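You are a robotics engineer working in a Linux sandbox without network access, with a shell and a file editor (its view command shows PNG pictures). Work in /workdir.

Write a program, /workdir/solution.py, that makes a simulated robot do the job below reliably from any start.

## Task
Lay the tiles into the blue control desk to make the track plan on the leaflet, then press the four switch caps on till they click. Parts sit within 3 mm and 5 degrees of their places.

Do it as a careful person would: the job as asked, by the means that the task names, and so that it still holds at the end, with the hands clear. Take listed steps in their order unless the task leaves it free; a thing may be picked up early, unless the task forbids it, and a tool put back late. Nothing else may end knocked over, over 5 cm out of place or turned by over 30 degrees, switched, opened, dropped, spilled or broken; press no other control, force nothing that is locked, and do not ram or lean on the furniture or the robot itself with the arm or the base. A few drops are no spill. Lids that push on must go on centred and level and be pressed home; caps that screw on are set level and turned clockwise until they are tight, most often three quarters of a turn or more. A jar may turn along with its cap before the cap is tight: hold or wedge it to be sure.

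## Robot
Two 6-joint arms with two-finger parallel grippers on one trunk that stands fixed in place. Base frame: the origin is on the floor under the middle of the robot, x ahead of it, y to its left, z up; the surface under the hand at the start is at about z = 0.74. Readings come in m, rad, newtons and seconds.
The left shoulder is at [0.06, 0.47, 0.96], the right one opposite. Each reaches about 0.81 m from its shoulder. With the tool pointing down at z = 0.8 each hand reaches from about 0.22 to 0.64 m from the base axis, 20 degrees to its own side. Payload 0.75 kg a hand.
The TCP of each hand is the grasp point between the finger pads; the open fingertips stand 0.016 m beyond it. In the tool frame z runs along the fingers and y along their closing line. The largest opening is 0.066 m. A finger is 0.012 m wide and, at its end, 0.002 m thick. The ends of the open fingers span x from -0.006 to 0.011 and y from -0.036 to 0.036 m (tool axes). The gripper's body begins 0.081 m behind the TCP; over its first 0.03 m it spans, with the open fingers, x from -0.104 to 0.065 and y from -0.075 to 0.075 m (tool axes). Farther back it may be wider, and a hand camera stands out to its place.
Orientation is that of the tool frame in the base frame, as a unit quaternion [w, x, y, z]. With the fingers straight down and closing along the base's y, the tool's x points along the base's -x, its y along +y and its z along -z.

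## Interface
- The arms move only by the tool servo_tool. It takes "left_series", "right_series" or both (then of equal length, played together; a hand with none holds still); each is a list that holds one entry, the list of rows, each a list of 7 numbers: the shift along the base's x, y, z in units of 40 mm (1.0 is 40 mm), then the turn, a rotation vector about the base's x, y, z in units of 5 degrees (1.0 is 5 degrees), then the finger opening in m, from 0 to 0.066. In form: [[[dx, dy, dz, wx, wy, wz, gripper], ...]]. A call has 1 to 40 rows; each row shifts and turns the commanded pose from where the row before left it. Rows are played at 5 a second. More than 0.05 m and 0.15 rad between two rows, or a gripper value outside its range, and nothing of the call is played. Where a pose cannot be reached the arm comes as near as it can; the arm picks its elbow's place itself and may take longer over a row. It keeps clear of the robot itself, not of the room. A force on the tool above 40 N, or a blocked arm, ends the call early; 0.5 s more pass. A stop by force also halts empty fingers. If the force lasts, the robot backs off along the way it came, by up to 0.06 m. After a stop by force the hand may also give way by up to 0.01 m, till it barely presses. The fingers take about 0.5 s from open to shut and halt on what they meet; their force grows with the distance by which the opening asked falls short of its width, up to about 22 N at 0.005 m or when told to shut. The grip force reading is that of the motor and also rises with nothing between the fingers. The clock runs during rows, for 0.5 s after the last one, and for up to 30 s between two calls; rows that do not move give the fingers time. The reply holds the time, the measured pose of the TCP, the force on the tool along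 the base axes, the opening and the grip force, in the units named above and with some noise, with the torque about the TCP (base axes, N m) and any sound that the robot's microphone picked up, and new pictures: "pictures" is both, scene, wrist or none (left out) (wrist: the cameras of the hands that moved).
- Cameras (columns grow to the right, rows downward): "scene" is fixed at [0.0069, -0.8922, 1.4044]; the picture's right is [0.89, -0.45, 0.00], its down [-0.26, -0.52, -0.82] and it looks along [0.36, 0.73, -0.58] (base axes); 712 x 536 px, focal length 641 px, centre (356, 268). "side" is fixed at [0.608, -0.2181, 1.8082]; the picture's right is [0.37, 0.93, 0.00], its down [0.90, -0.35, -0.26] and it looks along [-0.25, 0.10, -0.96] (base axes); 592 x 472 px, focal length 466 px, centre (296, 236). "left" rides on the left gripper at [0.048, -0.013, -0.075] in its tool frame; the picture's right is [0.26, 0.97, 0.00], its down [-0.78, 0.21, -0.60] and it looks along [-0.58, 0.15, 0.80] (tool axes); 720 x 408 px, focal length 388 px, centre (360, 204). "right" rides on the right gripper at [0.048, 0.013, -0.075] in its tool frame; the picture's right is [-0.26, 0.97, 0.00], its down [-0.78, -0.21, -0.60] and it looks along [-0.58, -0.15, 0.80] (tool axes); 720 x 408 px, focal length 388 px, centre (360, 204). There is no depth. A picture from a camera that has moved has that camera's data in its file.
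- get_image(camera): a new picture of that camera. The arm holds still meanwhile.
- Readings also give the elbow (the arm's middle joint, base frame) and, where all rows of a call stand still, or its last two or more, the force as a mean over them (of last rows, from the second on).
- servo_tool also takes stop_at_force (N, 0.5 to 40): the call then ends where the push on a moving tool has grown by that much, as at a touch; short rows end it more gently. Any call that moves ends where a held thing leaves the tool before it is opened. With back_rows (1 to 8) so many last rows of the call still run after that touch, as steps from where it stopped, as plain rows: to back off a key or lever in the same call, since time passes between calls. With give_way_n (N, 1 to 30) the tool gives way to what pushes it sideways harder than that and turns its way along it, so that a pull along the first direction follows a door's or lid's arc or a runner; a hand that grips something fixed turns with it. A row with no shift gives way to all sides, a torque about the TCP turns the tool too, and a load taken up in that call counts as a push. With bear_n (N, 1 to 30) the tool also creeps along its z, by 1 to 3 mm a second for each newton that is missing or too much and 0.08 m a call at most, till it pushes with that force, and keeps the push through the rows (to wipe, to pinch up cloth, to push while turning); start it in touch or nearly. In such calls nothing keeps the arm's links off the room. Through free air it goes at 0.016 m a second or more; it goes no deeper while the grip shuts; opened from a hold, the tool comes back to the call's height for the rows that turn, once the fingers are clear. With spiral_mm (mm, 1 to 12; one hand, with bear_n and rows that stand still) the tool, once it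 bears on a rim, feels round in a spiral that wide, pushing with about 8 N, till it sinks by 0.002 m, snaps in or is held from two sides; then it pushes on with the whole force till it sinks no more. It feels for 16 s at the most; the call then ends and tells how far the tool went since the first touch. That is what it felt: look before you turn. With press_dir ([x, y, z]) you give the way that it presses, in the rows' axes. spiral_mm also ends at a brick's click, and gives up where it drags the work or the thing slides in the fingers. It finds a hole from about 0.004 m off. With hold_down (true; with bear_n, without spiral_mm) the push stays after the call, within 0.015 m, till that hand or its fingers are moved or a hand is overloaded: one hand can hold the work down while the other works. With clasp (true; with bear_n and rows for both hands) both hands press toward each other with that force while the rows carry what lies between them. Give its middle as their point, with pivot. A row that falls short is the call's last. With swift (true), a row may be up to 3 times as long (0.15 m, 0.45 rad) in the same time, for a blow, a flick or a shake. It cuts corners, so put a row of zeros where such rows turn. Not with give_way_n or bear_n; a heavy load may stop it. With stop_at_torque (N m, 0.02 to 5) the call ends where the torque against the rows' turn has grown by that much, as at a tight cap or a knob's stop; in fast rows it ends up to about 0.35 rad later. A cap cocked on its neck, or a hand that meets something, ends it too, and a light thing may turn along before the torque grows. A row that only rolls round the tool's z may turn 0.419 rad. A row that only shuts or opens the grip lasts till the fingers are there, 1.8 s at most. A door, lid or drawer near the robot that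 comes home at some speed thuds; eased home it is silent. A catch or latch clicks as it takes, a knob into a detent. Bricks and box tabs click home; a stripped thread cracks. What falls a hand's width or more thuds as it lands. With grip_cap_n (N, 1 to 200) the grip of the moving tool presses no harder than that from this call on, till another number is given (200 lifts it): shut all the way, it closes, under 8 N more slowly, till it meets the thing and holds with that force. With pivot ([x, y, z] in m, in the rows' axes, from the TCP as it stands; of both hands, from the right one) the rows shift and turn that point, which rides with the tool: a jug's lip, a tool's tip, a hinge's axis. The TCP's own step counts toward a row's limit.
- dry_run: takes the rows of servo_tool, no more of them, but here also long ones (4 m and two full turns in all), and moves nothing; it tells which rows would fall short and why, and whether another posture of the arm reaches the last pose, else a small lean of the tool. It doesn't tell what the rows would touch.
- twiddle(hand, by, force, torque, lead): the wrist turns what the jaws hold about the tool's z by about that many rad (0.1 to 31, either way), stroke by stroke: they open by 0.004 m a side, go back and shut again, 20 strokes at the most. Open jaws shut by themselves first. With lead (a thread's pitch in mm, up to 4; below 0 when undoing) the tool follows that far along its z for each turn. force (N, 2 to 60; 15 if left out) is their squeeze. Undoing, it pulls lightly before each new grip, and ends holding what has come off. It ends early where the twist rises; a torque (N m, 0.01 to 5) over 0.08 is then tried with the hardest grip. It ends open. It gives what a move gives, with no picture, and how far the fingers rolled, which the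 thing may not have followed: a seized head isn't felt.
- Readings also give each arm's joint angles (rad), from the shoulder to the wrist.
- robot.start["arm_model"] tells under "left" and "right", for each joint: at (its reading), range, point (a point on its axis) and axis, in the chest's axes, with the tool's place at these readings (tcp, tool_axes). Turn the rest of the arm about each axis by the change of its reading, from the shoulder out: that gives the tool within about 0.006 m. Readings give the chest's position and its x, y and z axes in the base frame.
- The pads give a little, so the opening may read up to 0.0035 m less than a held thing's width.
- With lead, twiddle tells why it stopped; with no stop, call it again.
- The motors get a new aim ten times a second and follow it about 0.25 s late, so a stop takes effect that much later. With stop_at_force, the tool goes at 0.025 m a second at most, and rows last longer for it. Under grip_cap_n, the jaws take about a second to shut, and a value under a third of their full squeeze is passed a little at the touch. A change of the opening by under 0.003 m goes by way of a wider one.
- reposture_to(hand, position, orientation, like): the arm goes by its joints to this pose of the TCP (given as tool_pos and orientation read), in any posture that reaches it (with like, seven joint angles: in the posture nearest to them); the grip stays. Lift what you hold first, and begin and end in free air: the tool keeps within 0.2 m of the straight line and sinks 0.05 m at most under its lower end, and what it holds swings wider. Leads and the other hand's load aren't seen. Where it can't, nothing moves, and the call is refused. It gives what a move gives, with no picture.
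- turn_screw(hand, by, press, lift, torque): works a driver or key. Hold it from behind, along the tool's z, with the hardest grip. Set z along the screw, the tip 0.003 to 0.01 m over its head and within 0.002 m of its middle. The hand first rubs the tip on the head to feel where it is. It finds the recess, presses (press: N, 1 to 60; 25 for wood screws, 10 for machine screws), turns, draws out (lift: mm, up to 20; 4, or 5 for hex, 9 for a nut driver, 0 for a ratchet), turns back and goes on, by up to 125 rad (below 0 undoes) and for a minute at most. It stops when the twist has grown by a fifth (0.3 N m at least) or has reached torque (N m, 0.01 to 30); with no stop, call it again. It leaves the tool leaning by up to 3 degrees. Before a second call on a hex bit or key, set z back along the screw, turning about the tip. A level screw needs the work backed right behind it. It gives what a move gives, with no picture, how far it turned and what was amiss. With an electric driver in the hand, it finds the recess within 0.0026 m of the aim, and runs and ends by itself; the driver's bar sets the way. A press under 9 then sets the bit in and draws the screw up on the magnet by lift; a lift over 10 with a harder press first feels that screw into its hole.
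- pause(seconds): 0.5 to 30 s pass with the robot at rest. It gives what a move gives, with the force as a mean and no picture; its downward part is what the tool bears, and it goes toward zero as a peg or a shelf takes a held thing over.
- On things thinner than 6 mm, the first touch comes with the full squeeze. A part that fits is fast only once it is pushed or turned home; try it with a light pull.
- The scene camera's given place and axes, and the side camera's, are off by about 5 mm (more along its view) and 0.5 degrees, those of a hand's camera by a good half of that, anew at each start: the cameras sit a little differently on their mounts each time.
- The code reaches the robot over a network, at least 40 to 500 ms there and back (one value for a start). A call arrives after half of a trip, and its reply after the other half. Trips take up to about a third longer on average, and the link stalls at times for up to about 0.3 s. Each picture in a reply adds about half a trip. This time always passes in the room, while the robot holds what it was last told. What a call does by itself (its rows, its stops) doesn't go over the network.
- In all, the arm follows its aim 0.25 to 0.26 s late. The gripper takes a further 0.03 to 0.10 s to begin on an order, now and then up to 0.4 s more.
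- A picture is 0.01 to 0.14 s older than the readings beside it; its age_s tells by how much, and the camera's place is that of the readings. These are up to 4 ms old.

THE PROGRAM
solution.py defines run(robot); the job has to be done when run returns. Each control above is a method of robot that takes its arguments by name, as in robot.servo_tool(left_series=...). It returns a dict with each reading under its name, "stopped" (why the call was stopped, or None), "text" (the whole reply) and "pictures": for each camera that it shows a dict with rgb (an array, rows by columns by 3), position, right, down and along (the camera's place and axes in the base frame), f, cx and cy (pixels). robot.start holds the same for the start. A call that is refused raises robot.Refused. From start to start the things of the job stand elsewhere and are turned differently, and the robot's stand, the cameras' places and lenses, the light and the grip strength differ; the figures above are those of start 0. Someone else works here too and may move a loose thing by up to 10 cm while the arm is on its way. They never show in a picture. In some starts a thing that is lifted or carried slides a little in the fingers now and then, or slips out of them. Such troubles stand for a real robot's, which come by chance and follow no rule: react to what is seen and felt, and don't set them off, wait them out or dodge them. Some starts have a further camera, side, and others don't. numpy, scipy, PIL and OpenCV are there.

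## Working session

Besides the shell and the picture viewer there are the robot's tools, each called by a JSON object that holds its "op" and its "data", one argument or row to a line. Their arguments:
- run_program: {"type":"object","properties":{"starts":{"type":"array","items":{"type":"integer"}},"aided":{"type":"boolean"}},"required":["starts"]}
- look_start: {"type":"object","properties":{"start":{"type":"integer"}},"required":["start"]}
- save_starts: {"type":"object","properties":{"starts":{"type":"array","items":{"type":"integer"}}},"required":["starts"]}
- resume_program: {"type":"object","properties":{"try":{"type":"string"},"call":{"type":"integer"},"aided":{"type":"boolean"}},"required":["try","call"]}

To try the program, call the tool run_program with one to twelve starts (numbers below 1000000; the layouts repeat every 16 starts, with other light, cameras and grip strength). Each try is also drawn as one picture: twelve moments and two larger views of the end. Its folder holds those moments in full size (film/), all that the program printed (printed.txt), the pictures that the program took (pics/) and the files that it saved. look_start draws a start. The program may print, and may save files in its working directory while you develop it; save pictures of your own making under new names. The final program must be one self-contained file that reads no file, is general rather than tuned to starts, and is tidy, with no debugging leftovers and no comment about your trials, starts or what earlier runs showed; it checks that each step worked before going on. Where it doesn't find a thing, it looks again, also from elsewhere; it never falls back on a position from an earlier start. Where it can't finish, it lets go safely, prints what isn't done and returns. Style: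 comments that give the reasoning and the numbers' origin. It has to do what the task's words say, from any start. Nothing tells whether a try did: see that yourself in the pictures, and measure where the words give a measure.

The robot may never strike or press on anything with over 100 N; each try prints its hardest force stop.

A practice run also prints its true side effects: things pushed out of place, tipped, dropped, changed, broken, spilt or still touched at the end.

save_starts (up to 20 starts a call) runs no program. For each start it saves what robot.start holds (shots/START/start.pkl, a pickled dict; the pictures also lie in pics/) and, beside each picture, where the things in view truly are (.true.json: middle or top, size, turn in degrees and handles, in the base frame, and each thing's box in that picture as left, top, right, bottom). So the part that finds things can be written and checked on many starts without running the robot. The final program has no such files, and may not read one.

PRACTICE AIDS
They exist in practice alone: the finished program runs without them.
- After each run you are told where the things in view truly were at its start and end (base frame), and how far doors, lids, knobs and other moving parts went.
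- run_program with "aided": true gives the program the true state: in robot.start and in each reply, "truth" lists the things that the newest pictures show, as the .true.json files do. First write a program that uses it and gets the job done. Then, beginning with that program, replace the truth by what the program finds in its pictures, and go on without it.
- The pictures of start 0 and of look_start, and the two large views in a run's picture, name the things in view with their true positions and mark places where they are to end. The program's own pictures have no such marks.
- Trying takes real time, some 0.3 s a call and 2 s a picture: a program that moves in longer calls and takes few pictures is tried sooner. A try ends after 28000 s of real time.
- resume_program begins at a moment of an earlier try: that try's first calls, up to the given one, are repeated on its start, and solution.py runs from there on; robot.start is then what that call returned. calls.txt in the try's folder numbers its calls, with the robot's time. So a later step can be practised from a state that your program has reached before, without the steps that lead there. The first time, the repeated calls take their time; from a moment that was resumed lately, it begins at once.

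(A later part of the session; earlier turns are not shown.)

{"op": "run_program", "data": {
  "starts": [2000,2001,2003,2004]
}}

```text
start 2000: the program ran to its end; ended at 1052 s after 627 calls; force stops 0; side effects: none; picture: runs/021_start2000/film.png
truly, at the start (base frame, m): buffer stop tile middle [0.372, -0.448, 0.751], turned -139.0 degrees; platform tile middle [0.55, 0.155, 0.751], turned 4.0 degrees; curve tile middle [0.458, -0.379, 0.751], turned 88.0 degrees; engine shed tile middle [0.632, 0.145, 0.751], turned 136.0 degrees; signal tile middle [0.297, 0.02, 0.751], turned -169.0 degrees; points tile middle [0.629, -0.421, 0.751], turned -179.0 degrees; points tile middle [0.478, 0.006, 0.751], turned -49.0 degrees; mirrored points tile middle [0.253, -0.096, 0.751], turned -100.0 degrees; blank tile middle [0.456, -0.481, 0.751], turned 76.0 degrees; curve tile middle [0.307, 0.095, 0.751], turned 80.0 degrees; straight tile middle [0.403, 0.134, 0.751], turned -120.0 degrees; turntable tile middle [0.37, -0.33, 0.751], turned 12.0 degrees; black switch cap middle [0.309, -0.148, 0.748], turned -178.0 degrees; black switch cap middle [0.422, -0.556, 0.748], turned 11.0 degrees; black switch cap middle [0.577, -0.474, 0.748], turned 152.0 degrees; green switch cap middle [0.452, 0.068, 0.748], turned -103.0 degrees
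truly, at the end (base frame, m): buffer stop tile middle [0.481, -0.086, 0.765], turned 90.0 degrees; platform tile middle [0.481, -0.132, 0.765], turned -90.0 degrees; curve tile middle [0.481, -0.178, 0.765], turned 0.0 degrees; engine shed tile middle [0.481, -0.224, 0.765], turned 0.0 degrees; signal tile middle [0.435, -0.086, 0.765], turned -90.0 degrees; points tile middle [0.435, -0.178, 0.765], turned 90.0 degrees; points tile middle [0.435, -0.132, 0.765], turned -90.0 degrees; mirrored points tile middle [0.435, -0.224, 0.765], turned -90.0 degrees; blank tile middle [0.389, -0.086, 0.765], turned -180.0 degrees; curve tile middle [0.389, -0.132, 0.765], turned -180.0 degrees; straight tile middle [0.389, -0.178, 0.765], turned 90.0 degrees; turntable tile middle [0.389, -0.224, 0.765], turned -90.0 degrees; black switch cap middle [0.435, -0.224, 0.785], turned -11.0 degrees; black switch cap middle [0.435, -0.132, 0.785], turned 102.0 degrees; black switch cap middle [0.435, -0.178, 0.785], turned 149.0 degrees; green switch cap middle [0.389, -0.224, 0.785], turned 138.0 degrees
The tiles are laid and the four caps have clicked on.

start 2001: the program ran to its end; ended at 1111 s after 566 calls; force stops 0; side effects: none; picture: runs/021_start2001/film.png
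truly, at the start (base frame, m): buffer stop tile middle [0.256, -0.216, 0.751], turned -26.0 degrees; platform tile middle [0.432, 0.243, 0.751], turned 93.0 degrees; curve tile middle [0.423, -0.293, 0.751], turned -67.0 degrees; engine shed tile middle [0.459, 0.154, 0.751], turned -145.0 degrees; signal tile middle [0.248, -0.054, 0.751], turned -22.0 degrees; points tile middle [0.261, -0.436, 0.751], turned -129.0 degrees; points tile middle [0.592, 0.181, 0.751], turned 175.0 degrees; mirrored points tile middle [0.33, 0.065, 0.751], turned 167.0 degrees; blank tile middle [0.609, -0.448, 0.751], turned 142.0 degrees; curve tile middle [0.372, 0.171, 0.751], turned 111.0 degrees; straight tile middle [0.215, 0.17, 0.751], turned 94.0 degrees; turntable tile middle [0.343, -0.422, 0.751], turned -27.0 degrees; black switch cap middle [0.291, 0.131, 0.748], turned -17.0 degrees; black switch cap middle [0.292, -0.308, 0.748], turned -166.0 degrees; black switch cap middle [0.487, -0.285, 0.748], turned 37.0 degrees; green switch cap middle [0.419, 0.041, 0.748], turned -44.0 degrees
truly, at the end (base frame, m): buffer stop tile middle [0.431, -0.036, 0.765], turned 90.0 degrees; curve tile middle [0.431, -0.128, 0.765], turned 0.0 degrees; engine shed tile middle [0.431, -0.174, 0.765], turned 0.0 degrees; signal tile middle [0.385, -0.036, 0.765], turned -90.0 degrees; points tile middle [0.386, -0.082, 0.765], turned -90.0 degrees; points tile middle [0.386, -0.128, 0.765], turned 90.0 degrees; blank tile middle [0.339, -0.036, 0.765], turned 0.0 degrees; straight tile middle [0.339, -0.128, 0.765], turned -90.0 degrees; turntable tile middle [0.339, -0.174, 0.765], turned -90.0 degrees; black switch cap middle [0.385, -0.174, 0.785], turned -17.0 degrees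; black switch cap middle [0.385, -0.082, 0.785], turned 134.0 degrees; black switch cap middle [0.385, -0.128, 0.785], turned -114.0 degrees; green switch cap middle [0.339, -0.174, 0.785], turned 31.0 degrees; steel thumb nut middle [0.34, -0.638, 0.795], turned -90.0 degrees; turntable deck middle [0.34, -0.693, 0.811], turned -90.0 degrees; blue index disc middle [0.34, -0.693, 0.8], turned -90.0 degrees
The tiles are laid and the four caps have clicked on.

start 2003: the program ran to its end; ended at 1123 s after 560 calls; force stops 0; side effects: none; picture: runs/021_start2003/film.png
truly, at the start (base frame, m): buffer stop tile middle [0.464, -0.281, 0.751], turned -115.0 degrees; platform tile middle [0.456, 0.181, 0.751], turned -66.0 degrees; curve tile middle [0.302, -0.246, 0.751], turned 96.0 degrees; engine shed tile middle [0.533, 0.196, 0.751], turned -179.0 degrees; signal tile middle [0.263, 0.077, 0.751], turned -152.0 degrees; points tile middle [0.529, -0.163, 0.751], turned 95.0 degrees; points tile middle [0.487, 0.297, 0.751], turned 135.0 degrees; mirrored points tile middle [0.274, 0.231, 0.751], turned 161.0 degrees; blank tile middle [0.387, -0.205, 0.751], turned 85.0 degrees; curve tile middle [0.604, 0.269, 0.751], turned -104.0 degrees; straight tile middle [0.355, 0.149, 0.751], turned 7.0 degrees; turntable tile middle [0.28, -0.061, 0.751], turned -173.0 degrees; black switch cap middle [0.661, 0.291, 0.748], turned -168.0 degrees; black switch cap middle [0.372, -0.284, 0.748], turned -49.0 degrees; black switch cap middle [0.592, -0.315, 0.748], turned -10.0 degrees; green switch cap middle [0.379, 0.237, 0.748], turned -125.0 degrees
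truly, at the end (base frame, m): buffer stop tile middle [0.481, 0.064, 0.765], turned 90.0 degrees; platform tile middle [0.481, 0.018, 0.765], turned -90.0 degrees; curve tile middle [0.481, -0.028, 0.765], turned 0.0 degrees; engine shed tile middle [0.481, -0.074, 0.765], turned 0.0 degrees; signal tile middle [0.435, 0.064, 0.765], turned -90.0 degrees; points tile middle [0.435, -0.028, 0.765], turned 90.0 degrees; points tile middle [0.435, 0.018, 0.765], turned -90.0 degrees; mirrored points tile middle [0.435, -0.074, 0.765], turned -90.0 degrees; blank tile middle [0.389, 0.064, 0.765], turned 180.0 degrees; curve tile middle [0.389, 0.018, 0.765], turned 180.0 degrees; straight tile middle [0.389, -0.028, 0.765], turned 90.0 degrees; turntable tile middle [0.389, -0.074, 0.765], turned -90.0 degrees; black switch cap middle [0.435, -0.074, 0.785], turned 145.0 degrees; black switch cap middle [0.435, 0.018, 0.785], turned 176.0 degrees; black switch cap middle [0.435, -0.028, 0.786], turned 50.0 degrees; green switch cap middle [0.389, -0.074, 0.785], turned 71.0 degrees
The tiles are laid and the four caps have clicked on.

start 2004: the program ran to its end; ended at 969 s after 594 calls; force stops 0; side effects: none; picture: runs/021_start2004/film.png
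truly, at the start (base frame, m): buffer stop tile middle [0.323, -0.251, 0.751], turned 179.0 degrees; platform tile middle [0.679, 0.232, 0.751], turned -128.0 degrees; curve tile middle [0.455, -0.239, 0.751], turned 29.0 degrees; engine shed tile middle [0.402, 0.211, 0.751], turned -84.0 degrees; signal tile middle [0.29, 0.095, 0.751], turned -179.0 degrees; points tile middle [0.467, -0.35, 0.751], turned -30.0 degrees; points tile middle [0.44, 0.125, 0.751], turned -21.0 degrees; mirrored points tile middle [0.234, -0.175, 0.751], turned -128.0 degrees; blank tile middle [0.217, -0.3, 0.751], turned -87.0 degrees; curve tile middle [0.477, 0.224, 0.751], turned 101.0 degrees; straight tile middle [0.255, 0.176, 0.751], turned -180.0 degrees; turntable tile middle [0.376, -0.354, 0.751], turned 10.0 degrees; black switch cap middle [0.617, 0.194, 0.748], turned 95.0 degrees; black switch cap middle [0.384, -0.232, 0.748], turned -175.0 degrees; black switch cap middle [0.537, -0.361, 0.748], turned -150.0 degrees; green switch cap middle [0.291, 0.234, 0.748], turned 14.0 degrees
truly, at the end (base frame, m): buffer stop tile middle [0.431, 0.014, 0.765], turned 90.0 degrees; platform tile middle [0.431, -0.032, 0.765], turned -90.0 degrees; curve tile middle [0.431, -0.078, 0.765], turned 0.0 degrees; engine shed tile middle [0.431, -0.124, 0.765], turned 0.0 degrees; signal tile middle [0.385, 0.014, 0.765], turned -90.0 degrees; points tile middle [0.385, -0.078, 0.765], turned 90.0 degrees; points tile middle [0.385, -0.032, 0.765], turned -90.0 degrees; mirrored points tile middle [0.385, -0.124, 0.765], turned -90.0 degrees; blank tile middle [0.339, 0.014, 0.765], turned 90.0 degrees; curve tile middle [0.339, -0.032, 0.765], turned 180.0 degrees;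 straight tile middle [0.339, -0.078, 0.765], turned -90.0 degrees; turntable tile middle [0.339, -0.124, 0.765], turned -90.0 degrees; black switch cap middle [0.385, -0.124, 0.785], turned 65.0 degrees; black switch cap middle [0.385, -0.032, 0.785], turned -70.0 degrees; black switch cap middle [0.385, -0.078, 0.785], turned 15.0 degrees; green switch cap middle [0.339, -0.124, 0.785], turned -136.0 degrees
The tiles are laid and the four caps have clicked on.
```

View /workdir/runs/021_start2001/film.png

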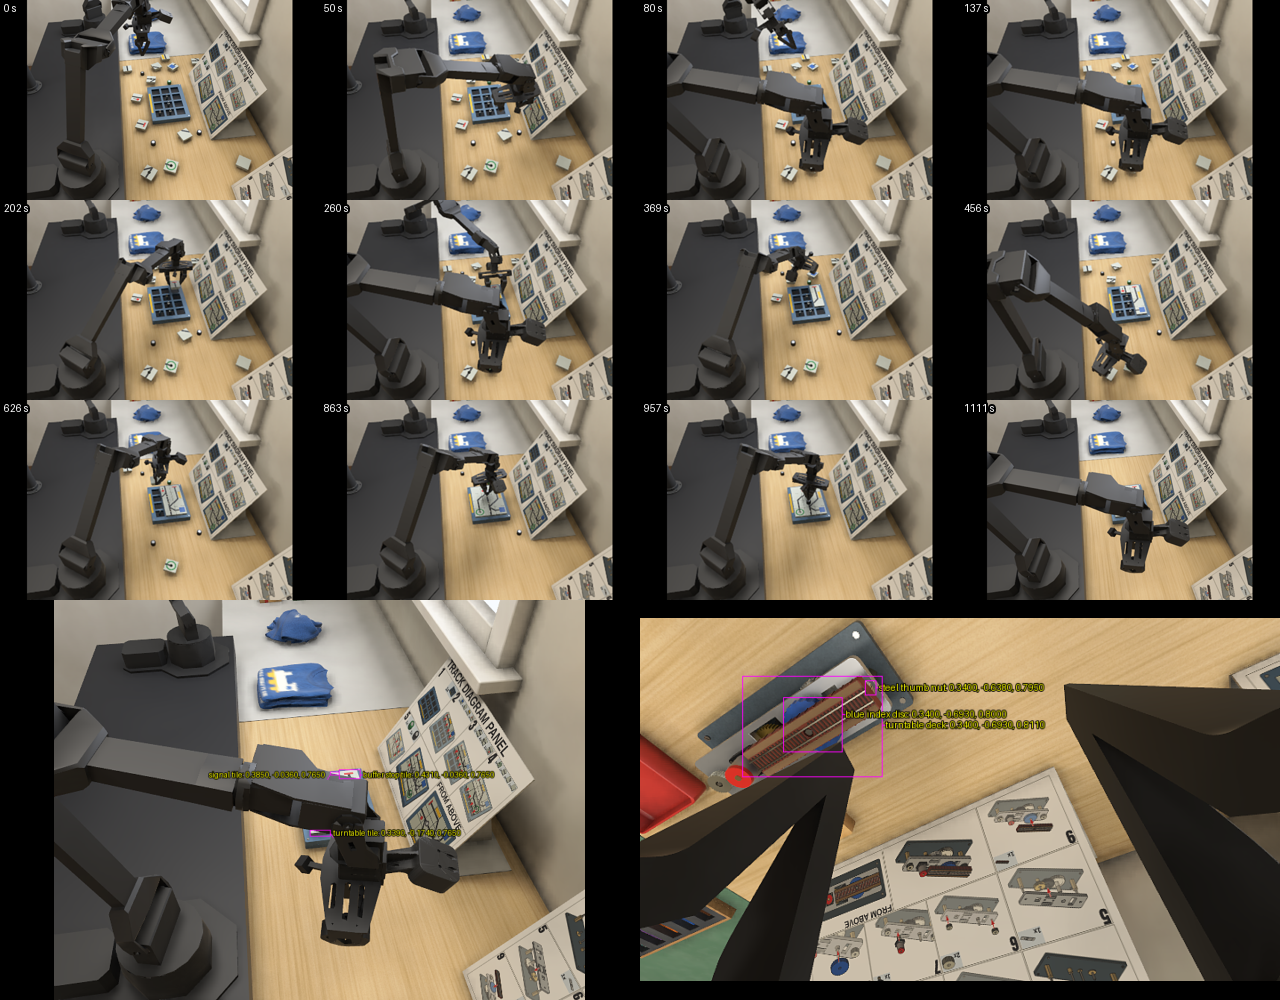

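```bash
cd /workdir && ls runs/021_start2001/film runs/021_start2001/pics | tail -40
```

```text
495_right.json
495_right.png
503_right.json
503_right.png
506_right.json
506_right.png
517_right.json
517_right.png
519_right.json
519_right.png
533_right.json
533_right.png
535_right.json
535_right.png
542_right.json
542_right.png
545_right.json
545_right.png
556_right.json
556_right.png
559_right.json
559_right.png
574_right.json
574_right.png
576_right.json
576_right.png
583_right.json
583_right.png
586_right.json
586_right.png
599_right.json
599_right.png
601_right.json
601_right.png
613_right.json
613_right.png
615_right.json
615_right.png
617_right.json
617_right.png
```

View /workdir/runs/021_start2001/pics/617_right.png

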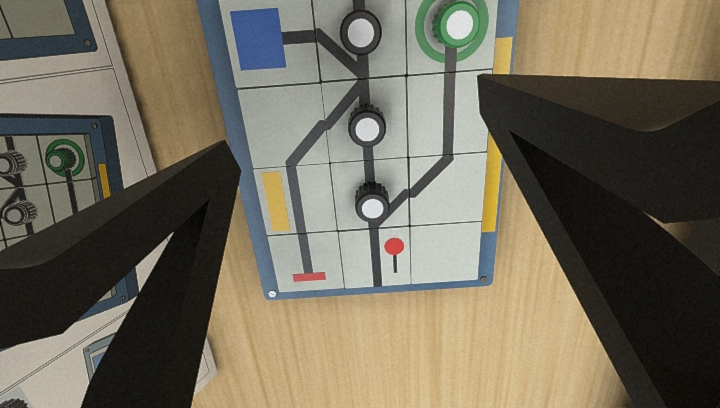

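```bash
cd /workdir && sed -n 1380,2077p solution.py
```

```text
        for _ in range(min(10, len(tools))):
            choice = novelty.argmax()
            novelty = np.minimum(novelty, np.linalg.norm(postures - postures[choice], axis=1))
            view = self.look_from(arm, tools[choice])
            views.append(view)
            if sightings == 0 or arm not in self.open_views:
                self.sight_fingers(arm, view)
            fit = self.seek_desk(view)
            if fit.quality > 0.8 and front_share(view, view.camera @ fit.pose) > 0.6:
                self.calibrate_by(view, fit)
                sightings += 1
            if sightings >= 5 and arm in self.open_views:
                return views
        raise Stuck(f"the {arm.hand} hand's camera could not be calibrated")

    def track_desk(self, view, held=None):
        """Take the desk's pose from this very view, which cancels what the calibration misses.

        Tells whether the desk showed about where it had been.
        """
        fit = self.fit_desk(view, self.desk, spread_of(3, 0.7, 0.25, 1), held, tries=12)
        found = fit.quality > 0.65 and fit.count > 40
        if found:
            self.room.desk = view.camera @ fit.pose
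        return found

    def survey_desk(self, arm, goals, held=None):
        """Give views of the whole desk, each from a new side that shows most of these goals.

        held is a part with its pose in the tool's frame.
        """
        tools = self.gazes(arm, self.desk[:3, 3])
        cameras, frame = tools @ self.calibration.mount(arm.hand), self.open_views[arm]
        eyes = cameras[:, :3, 3] - self.desk[:3, 3]
        costs = (np.linalg.norm(eyes[:, :2], axis=1) + np.linalg.norm(eyes, axis=1)
                 + 0.03 * abs(arm.angles_for(tools) - arm.q).sum(1))
        for _ in range(min(5, len(tools))):
            if not goals:
                return
            corners = np.vstack([apply(self.desk @ goal.pose, corners_of(goal.kind)) for goal in goals])
            shown = [frame.shows(frame.project(apply(invert(camera), corners))).mean() for camera in cameras]
            choice = np.argmin(costs - 0.6 * np.array(shown))
            costs[np.linalg.norm(eyes - eyes[choice], axis=1) < 0.05] += 1
            view = self.look_from(arm, tools[choice])
            carried_part = held and Part(held.kind, arm.tool @ held.pose)
            fit = self.seek_desk(view, carried_part)
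            if fit.quality > 0.7:
                seen = view.camera @ fit.pose
                self.room.desk = level_pose(*seen[:2, 3], self.room.anchor[2, 3], yaw_of(seen))
                self.track_desk(view, carried_part)
                yield view

    def review_desk(self, goals):
        """See anew which of these goals are met.  What counts as fitted is given up after three misses."""
        self.active.opening = WIDE_OPEN
        open_goals, misses = list(goals), []
        for view in self.survey_desk(self.active, open_goals):
            for goal in list(open_goals):
                place = self.desk @ goal.pose
                if not view.shows(view.pixels_of(apply(place, corners_of(goal.kind)))).all():
                    continue
                pose = self.measure(view, goal.kind, place, spread_of(1, 0.15, 0.5, 1))
                if pose is not None and lies_at(goal.kind, pose, place):
                    open_goals.remove(goal)
                    self.loose = [part for part in self.loose
                                  if part.kind != goal.kind or apart(part.pose, pose) > 5 * MM]
                    if goal not in self.fitted and is_tile(goal.kind):
                        self.fitted.append(goal)
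                    elif goal not in self.fitted:
                        self.loose.append(Part(goal.kind, pose))        # only a click tells that a cap is home
                    continue
                misses.append(goal)
                if misses.count(goal) == 3:
                    self.fitted.remove(goal)
                if goal not in self.fitted:
                    open_goals.remove(goal)

    def measure(self, view, kind, pose, spread):
        """The part's pose if it shows near this one."""
        clear = view.clear.copy()
        if is_tile(kind):
            self.cover_switches(view, pose)
            others = [part for part in self.all_parts() if np.linalg.norm((part.pose - pose)[:3, 3]) > 12 * MM]
            edges = unhidden(view, outline(view, kind, pose), pose, others)
            fit = search_fit(view, edges, invert(view.camera) @ pose, spread, enough=0.9, tries=30)
        elif tilt_of(pose) < 8 * DEG:
            # The disc is crisp where the glossy sides are not, but it tells little of the tilt.
            spread = np.minimum(spread, spread_of(FAR, FAR, 1.5, 0.1))
            fit = search_fit(view, CAP_EDGES, invert(view.camera) @ pose, spread, enough=0.9, tries=30)
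        else:
            fit = self.fit_turned(view, kind, pose, self.random.normal(size=(72, 3)) * spread[:3])
        found = confirm(view, kind, fit)
        view.clear = clear
        return found

    def fit_roughly(self, view, kind, pose):
        """Fit a part whose outline, as the first guess has it, may be a good deal off."""
        for spread, radii in ((spread_of(8, 8, 10, 6), (7, 4, 3)), (spread_of(4, 4, 4, 3), (3, 2, 2))):
            resting = None if is_tile(kind) else self.resting_cap(view, kind, pose)
            if resting is not None:
                pose, spread = resting, spread_of(8, 0.2, 0.3, 20)
            level = level_pose(*apply(pose, middle_of(kind)))
            fit = Fit(view, moved_edges(invert(level) @ pose, outline(view, kind, pose)),
                      invert(view.camera) @ level, spread, radii)
            fit.pose = fit.pose @ invert(level) @ pose
            pose = view.camera @ fit.pose
            if fit.quality < 0.4:
                break
        return fit

    def fit_turned(self, view, kind, pose, shifts):
        """The best of fits that begin turned all round: a cap's ends and sides are easily taken for each other."""
        middles, step = apply(pose, middle_of(kind)) + shifts, 2 * math.pi / len(shifts)
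        starts = [centred(kind, rot_z(i * step) @ pose[:3, :3], middle) for i, middle in enumerate(middles)]
        return max((self.fit_roughly(view, kind, start) for start in starts), key=lambda fit: fit.merit)

    def resting_cap(self, view, kind, pose):
        """A cap's outline tells little of its tilt and distance, but it rests flat on table, desk or tiles.

        None if it seems to be in the air or to hang on a pin.
        """
        eye, middle = view.camera[:3, 3], apply(pose, middle_of(kind))
        local = apply(invert(self.desk), middle)[:2]
        on_desk, on_tiles = all(abs(local) < DESK_HALF), all(abs(local) < (2 * PITCH, 1.5 * PITCH))
        turns = round(tilt_of(pose) / (90 * DEG))
        ground = (DESK_TOP if on_desk else TABLE_Z) + TILE_SEAT * on_tiles
        height = ground + (CAP_RADIUS if turns == 1 else CAP_HEIGHT / 2)
        stretch = (height - eye[2]) / (middle[2] - eye[2])
        if stretch > 1.2 or any(np.linalg.norm(local - pin[:2, 3]) < CAP_RADIUS for pin in PINS):
            return None
        heading = rot_z(math.atan2(pose[1, 2], pose[0, 2]))
        return centred(kind, heading @ rot_y(turns * 90 * DEG - tilt_of(pose)) @ heading.T @ pose[:3, :3],
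                       eye + (middle - eye) * stretch)

    def cover_switches(self, view, tile):
        """Leave out of the view the pins and caps that stand higher than this tile's top."""
        posts = [(pin, 3.5 * MM) for pin in PINS] + [(part.pose, CAP_RADIUS) for part in self.fitted
                                                     if not is_tile(part.kind)]
        for pose, radius in posts:
            top = self.desk @ pose
            if top[2, 3] > tile[2, 3]:
                points = [(x, y, z) for x, y in disc(radius) for z in (0, tile[2, 3] - top[2, 3])]
                seen = apply(invert(view.camera) @ top, points)
                view.cover(seen[cv2.convexHull(np.float32(view.project(seen)), returnPoints=False)[:, 0]], 2)

    def notice(self, view):
        """Bring the list of loose parts up to date with what this view shows."""
        grid = apply(self.desk, TABLE_GRID)
        shown = grid[view.shows(view.pixels_of(grid)) & (np.linalg.norm(grid - view.camera[:3, 3], axis=1) < 0.45)]
        if len(shown) == 0:
            return
        (x0, y0, _), (x1, y1, _) = shown.min(0) - 0.03, shown.max(0) + 0.03
        found = []
        for part in itertools.chain(find_tiles(view, (x0, x1, y0, y1)), find_caps(view, (x0, x1, y0, y1))):
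            if (self.room.in_sight(view.camera[:3, 3], part.pose[None, :3, 3])[0]
                    and self.room.desk_distance(part.pose[:3, 3] - UP) > 0
                    and all(apart(part.pose, other.pose) > half_of(other.kind) for other in found)):
                found.append(part)
        self.loose = [part for part in self.loose
                      if not (stands_on_table(part) and shows_well(view, view.camera, part.pose[None, :3, 3])[0])
                      and all(apart(part.pose, other.pose) > 20 * MM for other in found)] + found

    def could_lie(self, kind, pose):
        """Whether a part here would neither float nor reach deep into anything else."""
        core = apply(pose, np.c_[square(0.6 * half_of(kind)), np.zeros(4)] + middle_of(kind))
        over_desk = self.room.desk_distance(pose[:3, 3] - UP) < half_of(kind)
        room = np.min([core[:, 2] - TABLE_Z, self.room.desk_distance(core + UP * POCKET_DEPTH),
                       self.room.furniture_distance(core)] + [part_distance(part, core) for part in self.all_parts()])
        return room > 2 * MM and core[:, 2].min() < (DESK_TOP if over_desk else TABLE_Z) + 2 * TILE_HEIGHT

    def tumbled(self, view, kind, points):
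        """Scores and poses of what may be a further part of this kind, lying in any way near these points."""
        for x, y in np.unique(np.round(points[:, :2], 1), axis=0):
            for rough in find_tumbled(view, kind, np.array([x, y, TABLE_Z + TILE_HEIGHT])):
                fit = self.fit_roughly(view, kind, rough)
                if fit.quality > 0.5 and not is_tile(kind):
                    fit = self.fit_turned(view, kind, view.camera @ fit.pose, np.zeros((4, 3)))
                if fit.quality > 0.55 and fit.visible > 0.75 and self.could_lie(kind, view.camera @ fit.pose):
                    pose = confirm(view, kind, fit)
                    if pose is not None:
                        # A print adds trust; a place that has been tried before loses some.
                        trust = kind != "blank" and top_shows(invert(fit.pose)[:3, 3])
                        trust -= sum(apart(pose, old) < 15 * MM for old in self.guesses)
                        yield fit.quality + 0.08 * trust, pose

    def search(self, near=None):
        """Look over the table, or first round a place, always where least has been seen.

        Gives each view and the points of the table that it shows.
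        """
        centre, width = (self.desk, 0.35) if near is None else (near, 0.08)
        grid = apply(self.desk, TABLE_GRID)
        grid = grid[self.room.furniture_distance(grid) > CAP_RADIUS]
        grid[self.room.desk_distance(grid) < MM, 2] = self.desk[2, 3] + TILE_SEAT
        interest = 1 / (1 + (np.linalg.norm(grid[:, :2] - centre[:2, 3], axis=1) / width) ** 4)
        viewpoints = self.viewpoints(grid)
        for _ in range(16):
            gains = [interest[shown].sum() * (2 if arm is self.active else 1) for arm, _, shown in viewpoints]
            arm, tool, shown = viewpoints.pop(int(np.argmax(gains)))
            arm.opening = WIDE_OPEN
            view = self.look_from(arm, tool)
            self.notice(view)
            yield view, grid[shown]
            interest[shown] *= 0.05

    def find_all(self):
        """The hands must know of every part before they reach between them."""
        views = self.search()
        while any(self.lacks(goal.kind) for goal in GOALS) and next(views, None):
            pass

    def find_missing(self, kind, near):
        """A part that is not where it was last seen may have been moved, or have fallen, even into its place."""
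        if self.lacks(kind) and (near is None or self.room.desk_distance(near[:3, 3] - UP) < PITCH):
            self.review_desk([goal for goal in self.undone() if goal.kind == kind])
        if not self.lacks(kind):
            return
        candidates = [(0, None)]
        for count, (view, points) in enumerate(self.search(near)):
            if not self.lacks(kind):
                return
            # Other things can look somewhat like a tumbled part, so a doubtful one has to wait for more views.
            candidates += self.tumbled(view, kind, points)
            score, pose = max(candidates, key=lambda candidate: candidate[0])
            if score > 0.95 - 0.025 * count:
                self.guesses.append(pose)
                self.loose.append(Part(kind, pose))
                return

    def viewpoints(self, grid):
        """Easy poses for looking at the table, each with the points of the grid that it shows."""
        random = self.random
        tools = np.array([gazing_at(target, random.uniform(0.26, 0.36), random.uniform(-math.pi, math.pi),
                                    random.uniform(0, 35) * DEG) for target in random.choice(grid, 1000)])
        viewpoints = []
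        for arm in self.arms:
            for tool in tools[(arm.strain(tools) < 0.1) & (tools[:, 2, 3] > CRUISE_Z)][:200]:
                camera = tool @ self.calibration.mount(arm.hand)
                shown = np.flatnonzero(shows_well(self.open_views[arm], camera, grid))
                viewpoints.append((arm, tool, shown[self.room.in_sight(camera[:3, 3], grid[shown])]))
        return viewpoints


# ---------------------------------------------------------------- planning a grip

TILTS = np.arange(-45, 46, 5) * DEG
DETOUR = 3.0                # the strain that is worth setting a part down and gripping it anew
REACH_GAPS = (8.5 * MM, 4 * MM)     # between finger and part before the grip: as a rule, and in a crowd
RELEASE_GAP = 4 * MM        # how far each finger opens to let go
GUIDED = 8.5 * MM           # this high over its seat, a tile's foot is in the pocket beyond its chamfer
TIP = np.array([3.8, 0, 16]) * MM   # midway between the fingertips, in the tool's frame
# The end of a finger: the corners of its tip, its outer corners 12, 24 and 40 mm up, and its pad.
FINGER_END = np.array([(-1, 0, 16), (9, 0, 16), (-1, 2, 16), (9, 2, 16), (-5, 5, 4), (11, 7, 4), (-10, 8, -8),
                       (14, 12, -8), (-17, 16, -24), (17, 19, -24), (3, 0, 4), (2, 0, -8)]) * MM


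def grips_of(kind, askew):
    """The tool's poses in the part's frame, and the strain that each counts for.

    A deep grip lets a part slide a little without falling.  A shallow one gets a tile into
    its pocket before the fingers meet its neighbours.  Grips askew are for tight corners.
< truncated lines 262-409 >
...ee_spots(self, postures, margin):
        """Poses on the bare table, away from its edge, where both arms reach best.

        A posture is a rotation of the part and the height of its middle over the table.
        """
        room, kind = self.scene.room, self.part.kind
        grid = apply(room.anchor, TABLE_GRID[TABLE_GRID[:, 1] > -0.19])
        grid[:, 2] = TABLE_Z + height_of(kind)
        free = np.min([room.desk_distance(grid), room.furniture_distance(grid) - 0.04]
                      + [part_distance(part, grid) for part in self.others], axis=0)
        stretch = np.max([np.hypot(*(grid - arm.chain.shoulder).T[:2]) for arm in self.scene.arms], axis=0)
        stretch[free < 1.4 * half_of(kind) + margin] = np.inf
        spots = []
        for _ in range(6):
            x, y, _ = spot = grid[stretch.argmin()]
            stretch[np.linalg.norm(grid - spot, axis=1) < 0.035] = np.inf
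            spots += [centred(kind, rot_z(turn * DEG) @ rotation, (x, y, TABLE_Z + height))
                      for turn in range(0, 360, 15) for rotation, height in postures]
        return np.array(spots)


# ---------------------------------------------------------------- doing the job

def bottom_of(kind):
    return -UP * height_of(kind)


class Job:
    """Fits the parts in the leaflet's order.  Each go begins and ends with a close look at the part."""

    def __init__(self, robot):
        self.scene = Scene(robot)
        # For each goal, the tool's poses that have been tried and what was heard meanwhile.
        self.tried = {goal: [] for goal in GOALS}
        self.sounds = {goal: [] for goal in GOALS}

    @staticmethod
    def hover(arm, tool):
        """A pose two tiles' height over this one, from which what lay between the fingers is in full view."""
        upright = to_vector(invert(tool) @ make_pose(tool_rotation(yaw_of(tool @ make_pose(DOWN)), 0), tool[:3, 3]))
        tools = []
        for turned in (tool @ from_vector(upright * share) for share in (0, 0.5, 1)):
            ways = [turned[:3, :3] @ (GAZE * share + UP * (1 - share)) for share in (0.8, 0.5, 0.25, 0)] + [UP]
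            tools += [shifted(turned, way / way[2] * 2 * TILE_HEIGHT) for way in ways if abs(way[2]) > 0.6]
        tools = np.array(tools)
        # How far the part would show toward the picture's top edge, which lies at about 0.5.
        seen = np.array([apply(invert(pose @ arm.calibration.mount(arm.hand)), apply(tool, TIP / 2)) for pose in tools])
        off_centre = np.maximum(-seen[:, 1] / seen[:, 2] - 0.22, 0)
        return tools[(np.minimum(arm.strain(tools), 99) + 15 * off_centre).round().argmin()]

    def approach(self, plan):
        """Look at the part from close by; tell whether it lies where the plan has it."""
        scene, arm, part = self.scene, plan.arm, plan.part
        arm.opening = WIDE_OPEN
        view = scene.look_from(arm, self.hover(arm, part.pose @ plan.grip))
        tilt = 0.5 + min(tilt_of(part.pose) / DEG, 10) / 2
        pose = scene.measure(view, part.kind, part.pose, spread_of(5, 3, tilt, 3))
        if pose is None and plan.rough:
            return True
        if pose is None:
            scene.loose.remove(part)
            scene.notice(view)
            return False
        expected, part.pose = part.pose, pose
        return lies_at(part.kind, pose, expected, 10 * MM, 7 * DEG)

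    def measure_held(self, plan, view, held):
        """The part's pose in the tool's frame: it may have slid down, or less often turned."""
        arm, kind = plan.arm, plan.part.kind
        if plan.rough or not top_shows(apply(invert(arm.tool @ held), view.camera[:3, 3])):
            return held         # it will only be set on the table, and for that the grip as planned will do
        for spread in (spread_of(1.5, 4, 1.5, 1), spread_of(4, 4, 10, 12)):
            pose = self.scene.measure(view, kind, arm.tool @ held, spread)
            if pose is not None:
                return invert(arm.tool) @ pose
        return None

    def pick(self, plan):
        """Grip the part; give its pose in the tool's frame, or None if it isn't held."""
        arm, part = plan.arm, plan.part
        tool, opening = part.pose @ plan.grip, 2 * (half_of(part.kind) + plan.gap)
        arm.opening = opening
        arm.move(shifted(tool, UP * 5 * MM + arm.slope(18 * MM)))
        # Fingers that halt higher than the arm's own scatter explains have landed on something.
        if arm.lower(TIP, apply(tool, TIP), plumb=5 * MM, step=7 * MM) < 2.5 * MM:
            arm.set_fingers(0)
            if plan.is_held():
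                held = self.measure_held(plan, arm.look(), invert(plan.grip))
                if held is not None:
                    self.scene.loose.remove(part)
                    return held
            arm.set_fingers(opening)
        arm.rise(30 * MM)
        return None

    def carry(self, plan, held):
        """Take the held part to its goal or to a spot on the way there; give where it was put."""
        scene, arm, goal, kind = self.scene, plan.arm, plan.goal, plan.part.kind
        likes = like_poses(kind, goal.pose)
        pinned = any(apart(pin, goal.pose) < MM for pin in PINS)
        # How high over its seat the part is when its underside meets the pin or the pocket's mouth.
        mouth = PIN_HEIGHT * pinned + height_of(kind) - goal.pose[2, 3]
        for attempt in itertools.count():
            # The way is chosen anew for the grip as it truly is.  Where no pose is within the limits,
            # or after seven goes, the bounds on the strains send the part back to the table.
            grip = invert(held)
            strains = np.r_[np.minimum(plan.goal_strain(arm, grip[None])[:, 0], 200) + 300 * (attempt >= 7),
                            np.minimum(plan.strain(arm, plan.spots @ grip), 100) + np.minimum(plan.onward, 50)]
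            choice = strains.argmin()
            home = choice < len(likes)
            place = scene.desk @ likes[choice] if home else plan.spots[choice - len(likes)]
            plumb = mouth if home else TILE_HALF * plan.rough
            above = shifted(place @ grip, UP * plumb)
            if apart(arm.tool, above) > 15 * MM or turn_between(arm.tool, above) > 15 * DEG:
                arm.travel(at_cruise(shifted(above, UP * 40 * MM)))
            # Part and desk are measured in one picture, just over the place, so that the arm's errors cancel.
            arm.move(shifted(above, arm.slope(28 * MM)))
            view = arm.look()
            if not plan.is_held():
                raise Halted(f"the {kind} has slipped out")
            measured = self.measure_held(plan, view, held)
            if measured is not None:
                before, held = held, measured
                if attempt < 10 and not lies_at(kind, held, before, 4 * MM, 5 * DEG):
                    continue
            if home:
                if not scene.track_desk(view, Part(kind, arm.tool @ held)):
                    next(scene.survey_desk(arm, [goal], Part(kind, held)), None)
                    continue
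                place = scene.desk @ likes[choice]
            arm.move(shifted(place @ invert(held), UP * plumb + arm.slope(15 * MM)))
            if not home:
                under_table = apply(place, bottom_of(kind)) - UP * 6 * MM       # so that only the touch ends the way
                arm.lower(apply(held, bottom_of(kind)), under_table, plumb=0, step=4 * MM)
                return arm.tool @ held
            if self.insert(plan, held, place, mouth):
                return place
            arm.rise((place @ invert(held))[2, 3] + mouth + 35 * MM - arm.tool[2, 3])

    @staticmethod
    def insert(plan, held, place, mouth):
        """Lower the held part till pocket or pin guide it well; tell whether it went that deep."""
        arm, kind = plan.arm, plan.part.kind
        # The fingers need room to open.  A cap is let go before it meets its catch.
        short = max(plan.shortfall((place @ invert(held))[None])[0], 1 * MM if is_tile(kind) else 2.5 * MM)
        point, target = apply(held, bottom_of(kind)), apply(place, bottom_of(kind)) + UP * short
        height = arm.lower(point, target, plumb=mouth - short, step=4.5 * MM)
        # A tile that halts with the chamfer of its foot in the pocket slides home by its own weight.
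        deep = height < 2 * MM or is_tile(kind) and short + height < GUIDED + 2 * MM
        return deep and np.linalg.norm((apply(arm.tool, point) - target)[:2]) < 3 * MM

    @staticmethod
    def press_on(plan):
        """Press on a part's top with the shut fingertips: a tile lightly, a cap till it has clicked."""
        arm, top, rotation = plan.arm, plan.part.pose[:3, 3], plan.arm.tool[:3, :3]
        tip = TIP - (np.clip(rotation[2, 0] * 20, -3, 3) * MM, 0, 0)        # toward its lower corner
        arm.opening = 0
        for height in (28 * MM, 16 * MM):
            arm.move(make_pose(rotation, top - rotation @ tip + arm.slope(height)))
        touched = arm.lower(tip, top - UP * 7 * MM, plumb=8 * MM, step=4 * MM) > 1.5 * MM
        # A cap clicks at about 10 N, but only if it is pressed in its middle.
        for force in (6,) if is_tile(plan.part.kind) else (7, 11, 15, 19, 23):
            off = apply(arm.tool, tip) - top
            if not touched or math.hypot(*off[:2]) > 3.5 * MM or off[2] < -7 * MM:
                break
            arm.press(tip, force)
            if force > 10 and arm.has_clicked:
                break
        arm.relax()

    def check(self, arm, goal, place, clicked):
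        """Step back and see where the part has come to lie."""
        scene, kind = self.scene, goal.kind
        hover = self.hover(arm, arm.tool)
        arm.rise(28 * MM)
        arm.opening = WIDE_OPEN
        arm.move(hover)
        view = arm.look()
        seat = scene.desk @ goal.pose
        if apart(place, seat) < PITCH / 2:
            if not scene.track_desk(view, Part(kind, place)):
                view = next(scene.survey_desk(arm, [goal]), view)
            seat = scene.desk @ goal.pose
            place = make_pose(place[:3, :3], seat[:3, 3])
        for height, spread in ((0, spread_of(2, 3, 3, 2)), (5 * MM, spread_of(3, 5, 8, 5))):
            pose = scene.measure(view, kind, shifted(place, UP * height), spread)
            if pose is not None:
                if lies_at(kind, pose, seat) and (is_tile(kind) or clicked):
                    scene.fitted.append(goal)
                else:
                    scene.loose.append(Part(kind, pose))
                return

    @staticmethod
    def withdraw(arm):
        """Set down whatever the hand still holds, open it and raise it."""
        if arm.opening == 0 and arm.width > 5 * MM:
            arm.lower(TIP, np.r_[apply(arm.tool, TIP)[:2], TABLE_Z], plumb=FAR, step=5 * MM)
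        arm.relax()
        arm.set_fingers(min(arm.width + 2 * RELEASE_GAP, WIDE_OPEN))
        arm.rise(35 * MM)

    def plan_for(self, goal, near):
        """Find a part for this goal and a way to take it; None if there is none, or no need."""
        scene = self.scene
        scene.find_missing(goal.kind, near)
        parts = [part for part in scene.loose if part.kind == goal.kind]
        parts = [part for part in parts if scene.room.desk_distance(part.pose[:3, 3] - UP) < TILE_HALF] or parts
        blocked = any(apart(part.pose, scene.desk @ goal.pose) < half_of(part.kind) + half_of(goal.kind) - 3 * MM
                      for part in scene.loose if part not in parts)
        if goal in scene.fitted or blocked:
            return None
        plans = [Plan(scene, part, goal, False, self.tried[goal]) for part in parts]
        plans += [Plan(scene, part, goal, True, self.tried[goal]) for part in parts
                  if is_tile(part.kind) and math.sin(tilt_of(part.pose)) > 0.25]
        plan = min(plans, key=lambda plan: plan.total, default=None)
        if plan is None or plan.total < math.inf:
            return plan
        scene.loose = [part for part in scene.loose if part not in parts]       # it may have been seen wrongly
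        return None

    def fit(self, goal):
        """Bring one part to its goal.

        A go either carries the part or, if it lies all but home, presses it.  A tile takes one or two
        goes as a rule, a cap one more, and a part that has fallen on its top three more.
        """
        scene, kind, last_seen, presses = self.scene, goal.kind, None, 0
        for arm in scene.arms:
            arm.sounds = self.sounds[goal]
        for _ in range(16):
            if goal in scene.fitted:
                return
            plan = self.plan_for(goal, last_seen)
            if plan is None:
                return
            arm, part, last_seen = plan.arm, plan.part, plan.part.pose
            self.tried[goal].append(part.pose @ plan.grip)
            try:
                if not self.approach(plan):
                    continue
                seat = scene.desk @ goal.pose
                nearly_home = apart(part.pose, seat) < 4 * MM and lies_at(kind, part.pose, seat, 12 * MM, 12 * DEG)
                if nearly_home and presses < 2:
                    presses += 1
                    self.press_on(plan)
                    scene.loose.remove(part)
                else:
                    held = self.pick(plan)
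                    if held is None:
                        next(scene.search(last_seen))       # something unseen may lie in the fingers' way
                        continue
                    last_seen, presses = self.carry(plan, held), 0
                    arm.relax()
                    arm.set_fingers(min(max(arm.width, 2 * half_of(kind)) + 2 * RELEASE_GAP, WIDE_OPEN))
                self.check(arm, goal, last_seen, presses > 0 and arm.has_clicked)
            except Halted:
                last_seen = arm.tool
                with contextlib.suppress(Halted):
                    self.withdraw(arm)

    def complete(self, goals):
        """Fit these goals and look them all over; a part that was in a tight spot may be free by then."""
        for _ in range(3):
            for goal in goals:
                self.fit(goal)
            if set(goals) <= set(self.scene.fitted):
                self.scene.review_desk(goals)
            if set(goals) <= set(self.scene.fitted):
                return
        raise Stuck("a part could not be found, reached or fitted")

    def do(self):
        self.scene.calibrate()
        self.scene.find_all()
        self.complete(TILE_GOALS)
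        self.complete(GOALS)


def run(robot):
    job = Job(robot)
    try:
        job.do()
        print("The tiles are laid and the four caps have clicked on.")
    except (Stuck, Halted) as trouble:
        print(f"Stopped: {trouble}.  Not done: {', '.join(goal.kind for goal in job.scene.undone())}.")
        with contextlib.suppress(Halted):
            job.withdraw(job.scene.active or job.scene.arms[0])
    with contextlib.suppress(Halted):
        job.scene.use(None)
```

```bash
cd /workdir && grep -n "has_clicked\|sounds" solution.py && sed -n '/^class Arm/,/^# ------/p' solution.py
```

```text
964:        self.sounds = []
991:    def has_clicked(self):
993:        return self.sounds[-1:] == ["snap"]
1018:        self.sounds += re.findall("snap|pop", reply["text"].partition("heard:")[2])
1822:        self.sounds = {goal: [] for goal in GOALS}
1954:            if force > 10 and arm.has_clicked:
2017:            arm.sounds = self.sounds[goal]
2043:                self.check(arm, goal, last_seen, presses > 0 and arm.has_clicked)
class Arm:
    """One arm.  Its poses are true ones, by the calibration; its angles are as the joints read.

    The robot takes steps from its last aim, and the joints trail that aim by a sag, which
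    changes slowly with the posture, and by a slack, which changes sides when a joint reverses.
    """

    def __init__(self, robot, hand, calibration, room):
        self.robot, self.hand, self.calibration, self.room = robot, hand, calibration, room
        self.chain = calibration.chains[hand]
        self.sag, self.slack = np.zeros(6), np.zeros(6)
        self.read(robot.start)
        self.aim = self.q
        self.opening = min(self.width, WIDE_OPEN)
        self.sounds = []

    def read(self, reply):
        self.q = self.chain.angles(reply[self.hand + "_joint angles"])
        # The tool's pose is told more finely than the joints' angles are.
        rotation = Rotation.from_quat(np.roll(reply[self.hand + "_orientation"], -1)).as_matrix()
        fine = self.chain.inverse(make_pose(rotation, reply[self.hand + "_tool_pos"]))
        if abs(fine - self.q).max() < 0.02:
            self.q = fine
        self.width = reply[self.hand + "_gripper_width"]
        # Force and torque are the motors' torques, referred to the wrist: this undoes that.
        _, pivots, axes = self.chain.links(self.q)
        moments = np.cross(pivots[3] - pivots, reply[self.hand + "_wrist_force"]) + reply[self.hand + "_wrist_torque"]
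        # What the motors need to turn their joints forward in free air; the shoulder's grows with its reach.
        friction = np.array([0.15, 0.75 + 0.95 * max(self.q[1], 0), 0.95, 0.09, 0.25, 0.03])
        self.surplus = -(moments * axes).sum(1) - friction

    def set_slack(self, reckoned):
        """The torques tell the slack, but for the first and last joint, whose friction is lost in the noise."""
        felt = np.clip(PLAY + self.surplus / STIFFNESS, -PLAY, PLAY)
        self.slack = np.r_[reckoned[0], felt[1:5], reckoned[5]]

    @property
    def tool(self):
        return self.calibration.tool(self.hand, self.q)

    @property
    def has_clicked(self):
        """A cap snaps as its catch takes, and pops if it comes off again."""
        return self.sounds[-1:] == ["snap"]

    def angles_for(self, tools):
        return self.chain.inverse(tools) - self.calibration.offsets(self.hand)

    def strain(self, tools):
        """0 for easy poses, more near the limits of the arm or the room, infinite beyond them."""
        q = self.angles_for(tools)
        margins = np.array([
            (q[..., 2] - self.chain.crank - 0.33) / 0.25,       # a straight elbow loses a freedom,
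            (q[..., 4] - 0.25) / 0.25,                          # and so does a straight wrist
            (np.minimum(q - self.chain.low, self.chain.high - q).min(-1) - 0.08) / 0.15,
            np.zeros(q.shape[:-1])])
        within = (margins >= 0).all(0)
        margins[3, within] = (self.room.clearance(tools[within]) - 4 * MM) / (22 * MM)
        return np.where(margins < 0, np.inf, 2 * np.maximum(1 - margins, 0) ** 2).sum(0)

    def send(self, steps, **options):
        """Play rows of shifts and turns."""
        rows = [[*(step[:3] / 0.04).tolist(), *(step[3:] / (5 * DEG)).tolist(), float(self.opening)] for step in steps]
        try:
            reply = self.robot.servo_tool(**{self.hand + "_series": [rows]}, **options)
        except self.robot.Refused as refusal:
            raise self.halted(refusal) from refusal
        self.read(reply)
        self.sounds += re.findall("snap|pop", reply["text"].partition("heard:")[2])
        if reply["stopped"] or "out of reach" in reply["text"]:
            raise self.halted(reply["stopped"] or "a pose was out of reach")
        return reply

    def halted(self, reason):
        """Some rows were not played, so the aim is reckoned from where the joints stand."""
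        self.set_slack(np.zeros(6))
        self.aim = self.q + self.sag + self.slack
        return Halted(reason)

    def steps_through(self, aims):
        poses = np.array([self.chain.forward(q) for q in aims])
        turns = poses[1:, :3, :3] @ np.swapaxes(poses[:-1, :3, :3], 1, 2)
        return np.c_[np.diff(poses[:, :3, 3], axis=0), Rotation.from_matrix(turns).as_rotvec()]

    def play(self, aims):
        """Play one row for each of these joint aims."""
        steps = self.steps_through(np.vstack([self.aim, aims]))
        for first in range(0, len(steps), 40):
            self.send(steps[first:first + 40])
        self.aim = aims[-1]
        self.set_slack(self.slack)

    def follow(self, path, pace=1.0):
        """Go through a list of joint angles that ends in free air, easing in and out."""
        slacks = [self.slack]
        for change in np.diff(np.vstack([self.q, path]), axis=0):
            slacks.append(np.where(abs(change) > 0.0004, np.sign(change) * PLAY, slacks[-1]))
        aims = np.vstack([self.aim, path + self.sag + slacks[1:]])
        # A row may be 0.05 m or 0.15 rad long.
        steps = self.steps_through(aims)
        lengths = np.maximum(np.linalg.norm(steps[:, :3], axis=1) / 0.04, np.linalg.norm(steps[:, 3:], axis=1) / 0.12)
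        marks = np.r_[0, np.cumsum(lengths + 1e-6)] / pace
        speeds = np.r_[0.5, np.ones(max(0, math.ceil(marks[-1] - 1))), 0.5]
        self.play(np.array([np.interp(np.cumsum(speeds) / speeds.sum() * marks[-1], marks, a) for a in aims.T]).T)
        self.set_slack(slacks[-1])
        self.sag = self.aim - self.q - self.slack

    def line(self, start, goal):
        """Joint angles along the straight way between two poses near each other."""
        change = to_vector(invert(start) @ goal)
        count = math.ceil(np.linalg.norm(change[:3]) / (15 * MM) + 1e-6)
        return self.angles_for(np.array([start @ from_vector(change * (i + 1) / count) for i in range(count)]))

    def move(self, goal):
        self.follow(self.line(self.tool, goal), pace=0.4)

    def rise(self, height):
        self.move(shifted(self.tool, UP * height))

    def go_directly(self, goal):
        self.follow(np.linspace(self.q, self.angles_for(goal), 30)[1:])

    def swing(self, first, last, pull, lift):
        """A way between two postures that keeps its height, drawn in and raised in its middle."""
        heights = [self.calibration.tool(self.hand, q)[2, 3] for q in (first, last)]
        path = []
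        for share in np.linspace(0, 1, math.ceil(abs(last - first).max() / 0.06) + 2)[1:]:
            bump = min(1.0, 1.5 * math.sin(math.pi * share))
            q = first + (last - first) * share + np.array([0, 0, 1, 0, 0, 0]) * pull * bump
            for _ in range(3):
                position = self.calibration.tool(self.hand, q)[:3, 3]
                too_high = position[2] - np.interp(share, (0, 1), heights) - lift * bump
                q[1] += too_high / max(0.15, math.hypot(*(position - self.chain.shoulder)[:2]))
            path.append(q)

    def travel(self, goal):
        """Up to cruising height, across by the plainest way that clears the furniture, and down."""
        up, down = self.line(self.tool, at_cruise(self.tool)), self.line(at_cruise(goal), goal)
        best_room, best = -math.inf, None
        for lift, pull in itertools.product((0, 0.05, 0.1), (0, 0.2, -0.2, 0.45, -0.45, 0.7)):
            across = self.swing(up[-1], self.angles_for(at_cruise(goal)), pull, lift)
            if pull and across[:, 2].min() < self.chain.crank + 0.33:
                continue
            tools = np.array([self.calibration.tool(self.hand, q) for q in across])
            room = min(20 * MM, self.room.clearance(tools).min())
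            if room > best_room + 2 * MM:
                best_room, best = room, across
            if best_room >= 18 * MM:
                break
        self.follow(np.vstack([up, best, down]))

    def slope(self, height):
        """The shift to a place that much higher, from which the arm comes down most exactly.

        On a plumb way down the elbow would all but stand, and stick.  Coming a little from
        outside, it keeps turning like the shoulder.
        """
        way = self.levers(-UP * self.chain.hand) @ (0, 1, 1, 0, 0, 0)
        outward = rot_z(self.q[0])[:, 0]
        return height * (UP + outward * np.clip(way @ outward / way[2], 0, 0.2))

    def levers(self, point):
        """How a point of the tool's frame moves with each joint."""
        return self.chain.jacobian(self.q + self.calibration.offsets(self.hand), point)[:3]

    def nudge(self, point, target):
        """Bring a point of the tool's frame to a target a few mm away, as exactly as the arm can.

        The robot follows small turns only roughly, so this uses a pure shift: the one which,
        once each joint's play is taken up, moves the point as far as is wanted.
        """
        # Part of any miss to the side is chance, and needs no making up for.
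        wanted = (target - apply(self.tool, point)) * (0.8, 0.8, 1)
        to_joints = np.linalg.inv(self.chain.jacobian(self.q, np.zeros(3)))[:, :3]
        to_point = self.levers(point)
        shift = wanted.copy()
        for _ in range(300):
            pushed = self.slack + to_joints @ shift
            slack = np.clip(pushed, -PLAY, PLAY)
            shift += 0.3 * (wanted - to_point @ (pushed - 0.1 * self.slack - 0.9 * slack))
            shift = np.clip(shift, -20 * MM, 20 * MM)
        count = max(2, math.ceil(np.linalg.norm(shift) / (4 * MM)))
        self.send([np.r_[shift / count, 0, 0, 0]] * count)
        self.aim = self.chain.inverse(shifted(self.chain.forward(self.aim), shift))
        self.set_slack(slack)

    def load(self, point):
        """How hard the tool bears down with this point, as shoulder and elbow feel it."""
        return max(self.surplus[1:3] / np.maximum(-self.levers(point)[2, 1:3], 0.25))

    def height_over(self, point, target):
        return (apply(self.tool, point) - target)[2]

    def lower(self, point, target, plumb, step):
        """Lower a point of the tool's frame to a target; tell how far over it the point halts.

        The way slopes but for its last stretch, which is plumb.  It ends where a touch is
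        felt; a step that is blocked adds some 1.2 N for each mm.
        """
        height = self.height_over(point, target)
        for _ in range(math.ceil(1.5 * height / step) + 3):
            if height < 1.2 * MM or self.load(point) > TOUCH:
                break
            aim = height - height / math.ceil(height / step)
            self.nudge(point, target + UP * min(aim, plumb) + self.slope(max(aim - plumb, 0)))
            height = self.height_over(point, target)
        return height

    def press(self, point, force):
        """Bear down with a point of the tool's frame, with so many newtons.

        Each joint is given its share: a mere downward shift of the aim would also push
        outward, with two thirds of that force.
        """
        levers = -self.levers(point)[2]
        missing = (force - max(self.load(point), 0)) * levers
        missing[1:3] = force * levers[1:3] - self.surplus[1:3]
        self.play(self.aim + np.array([[0.5], [1]]) * missing / STIFFNESS)

    def relax(self):
        """Stay here, but bear on nothing."""
        self.play(np.linspace(self.aim, self.q + self.sag + self.slack, 3)[1:])

    def set_fingers(self, opening):
        self.opening = opening
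        self.send([np.zeros(6)] * 2)

    def look(self):
        reply = self.send([np.zeros(6)], pictures="wrist")
        view = View(reply["pictures"][self.hand], self.hand, self.q, self.width)
        self.place_view(view)
        return view

    def place_view(self, view):
        """Give a view its calibrated pose and leave the fingers out of it."""
        mount = self.calibration.mount(self.hand)
        view.camera = self.calibration.tool(self.hand, view.q) @ mount
        view.uncover()
        for side in (1, -1):
            view.cover(apply(invert(mount), finger_outline(side, view.opening)), 4)


# ---------------------------------------------------------------- knowing where things are
```

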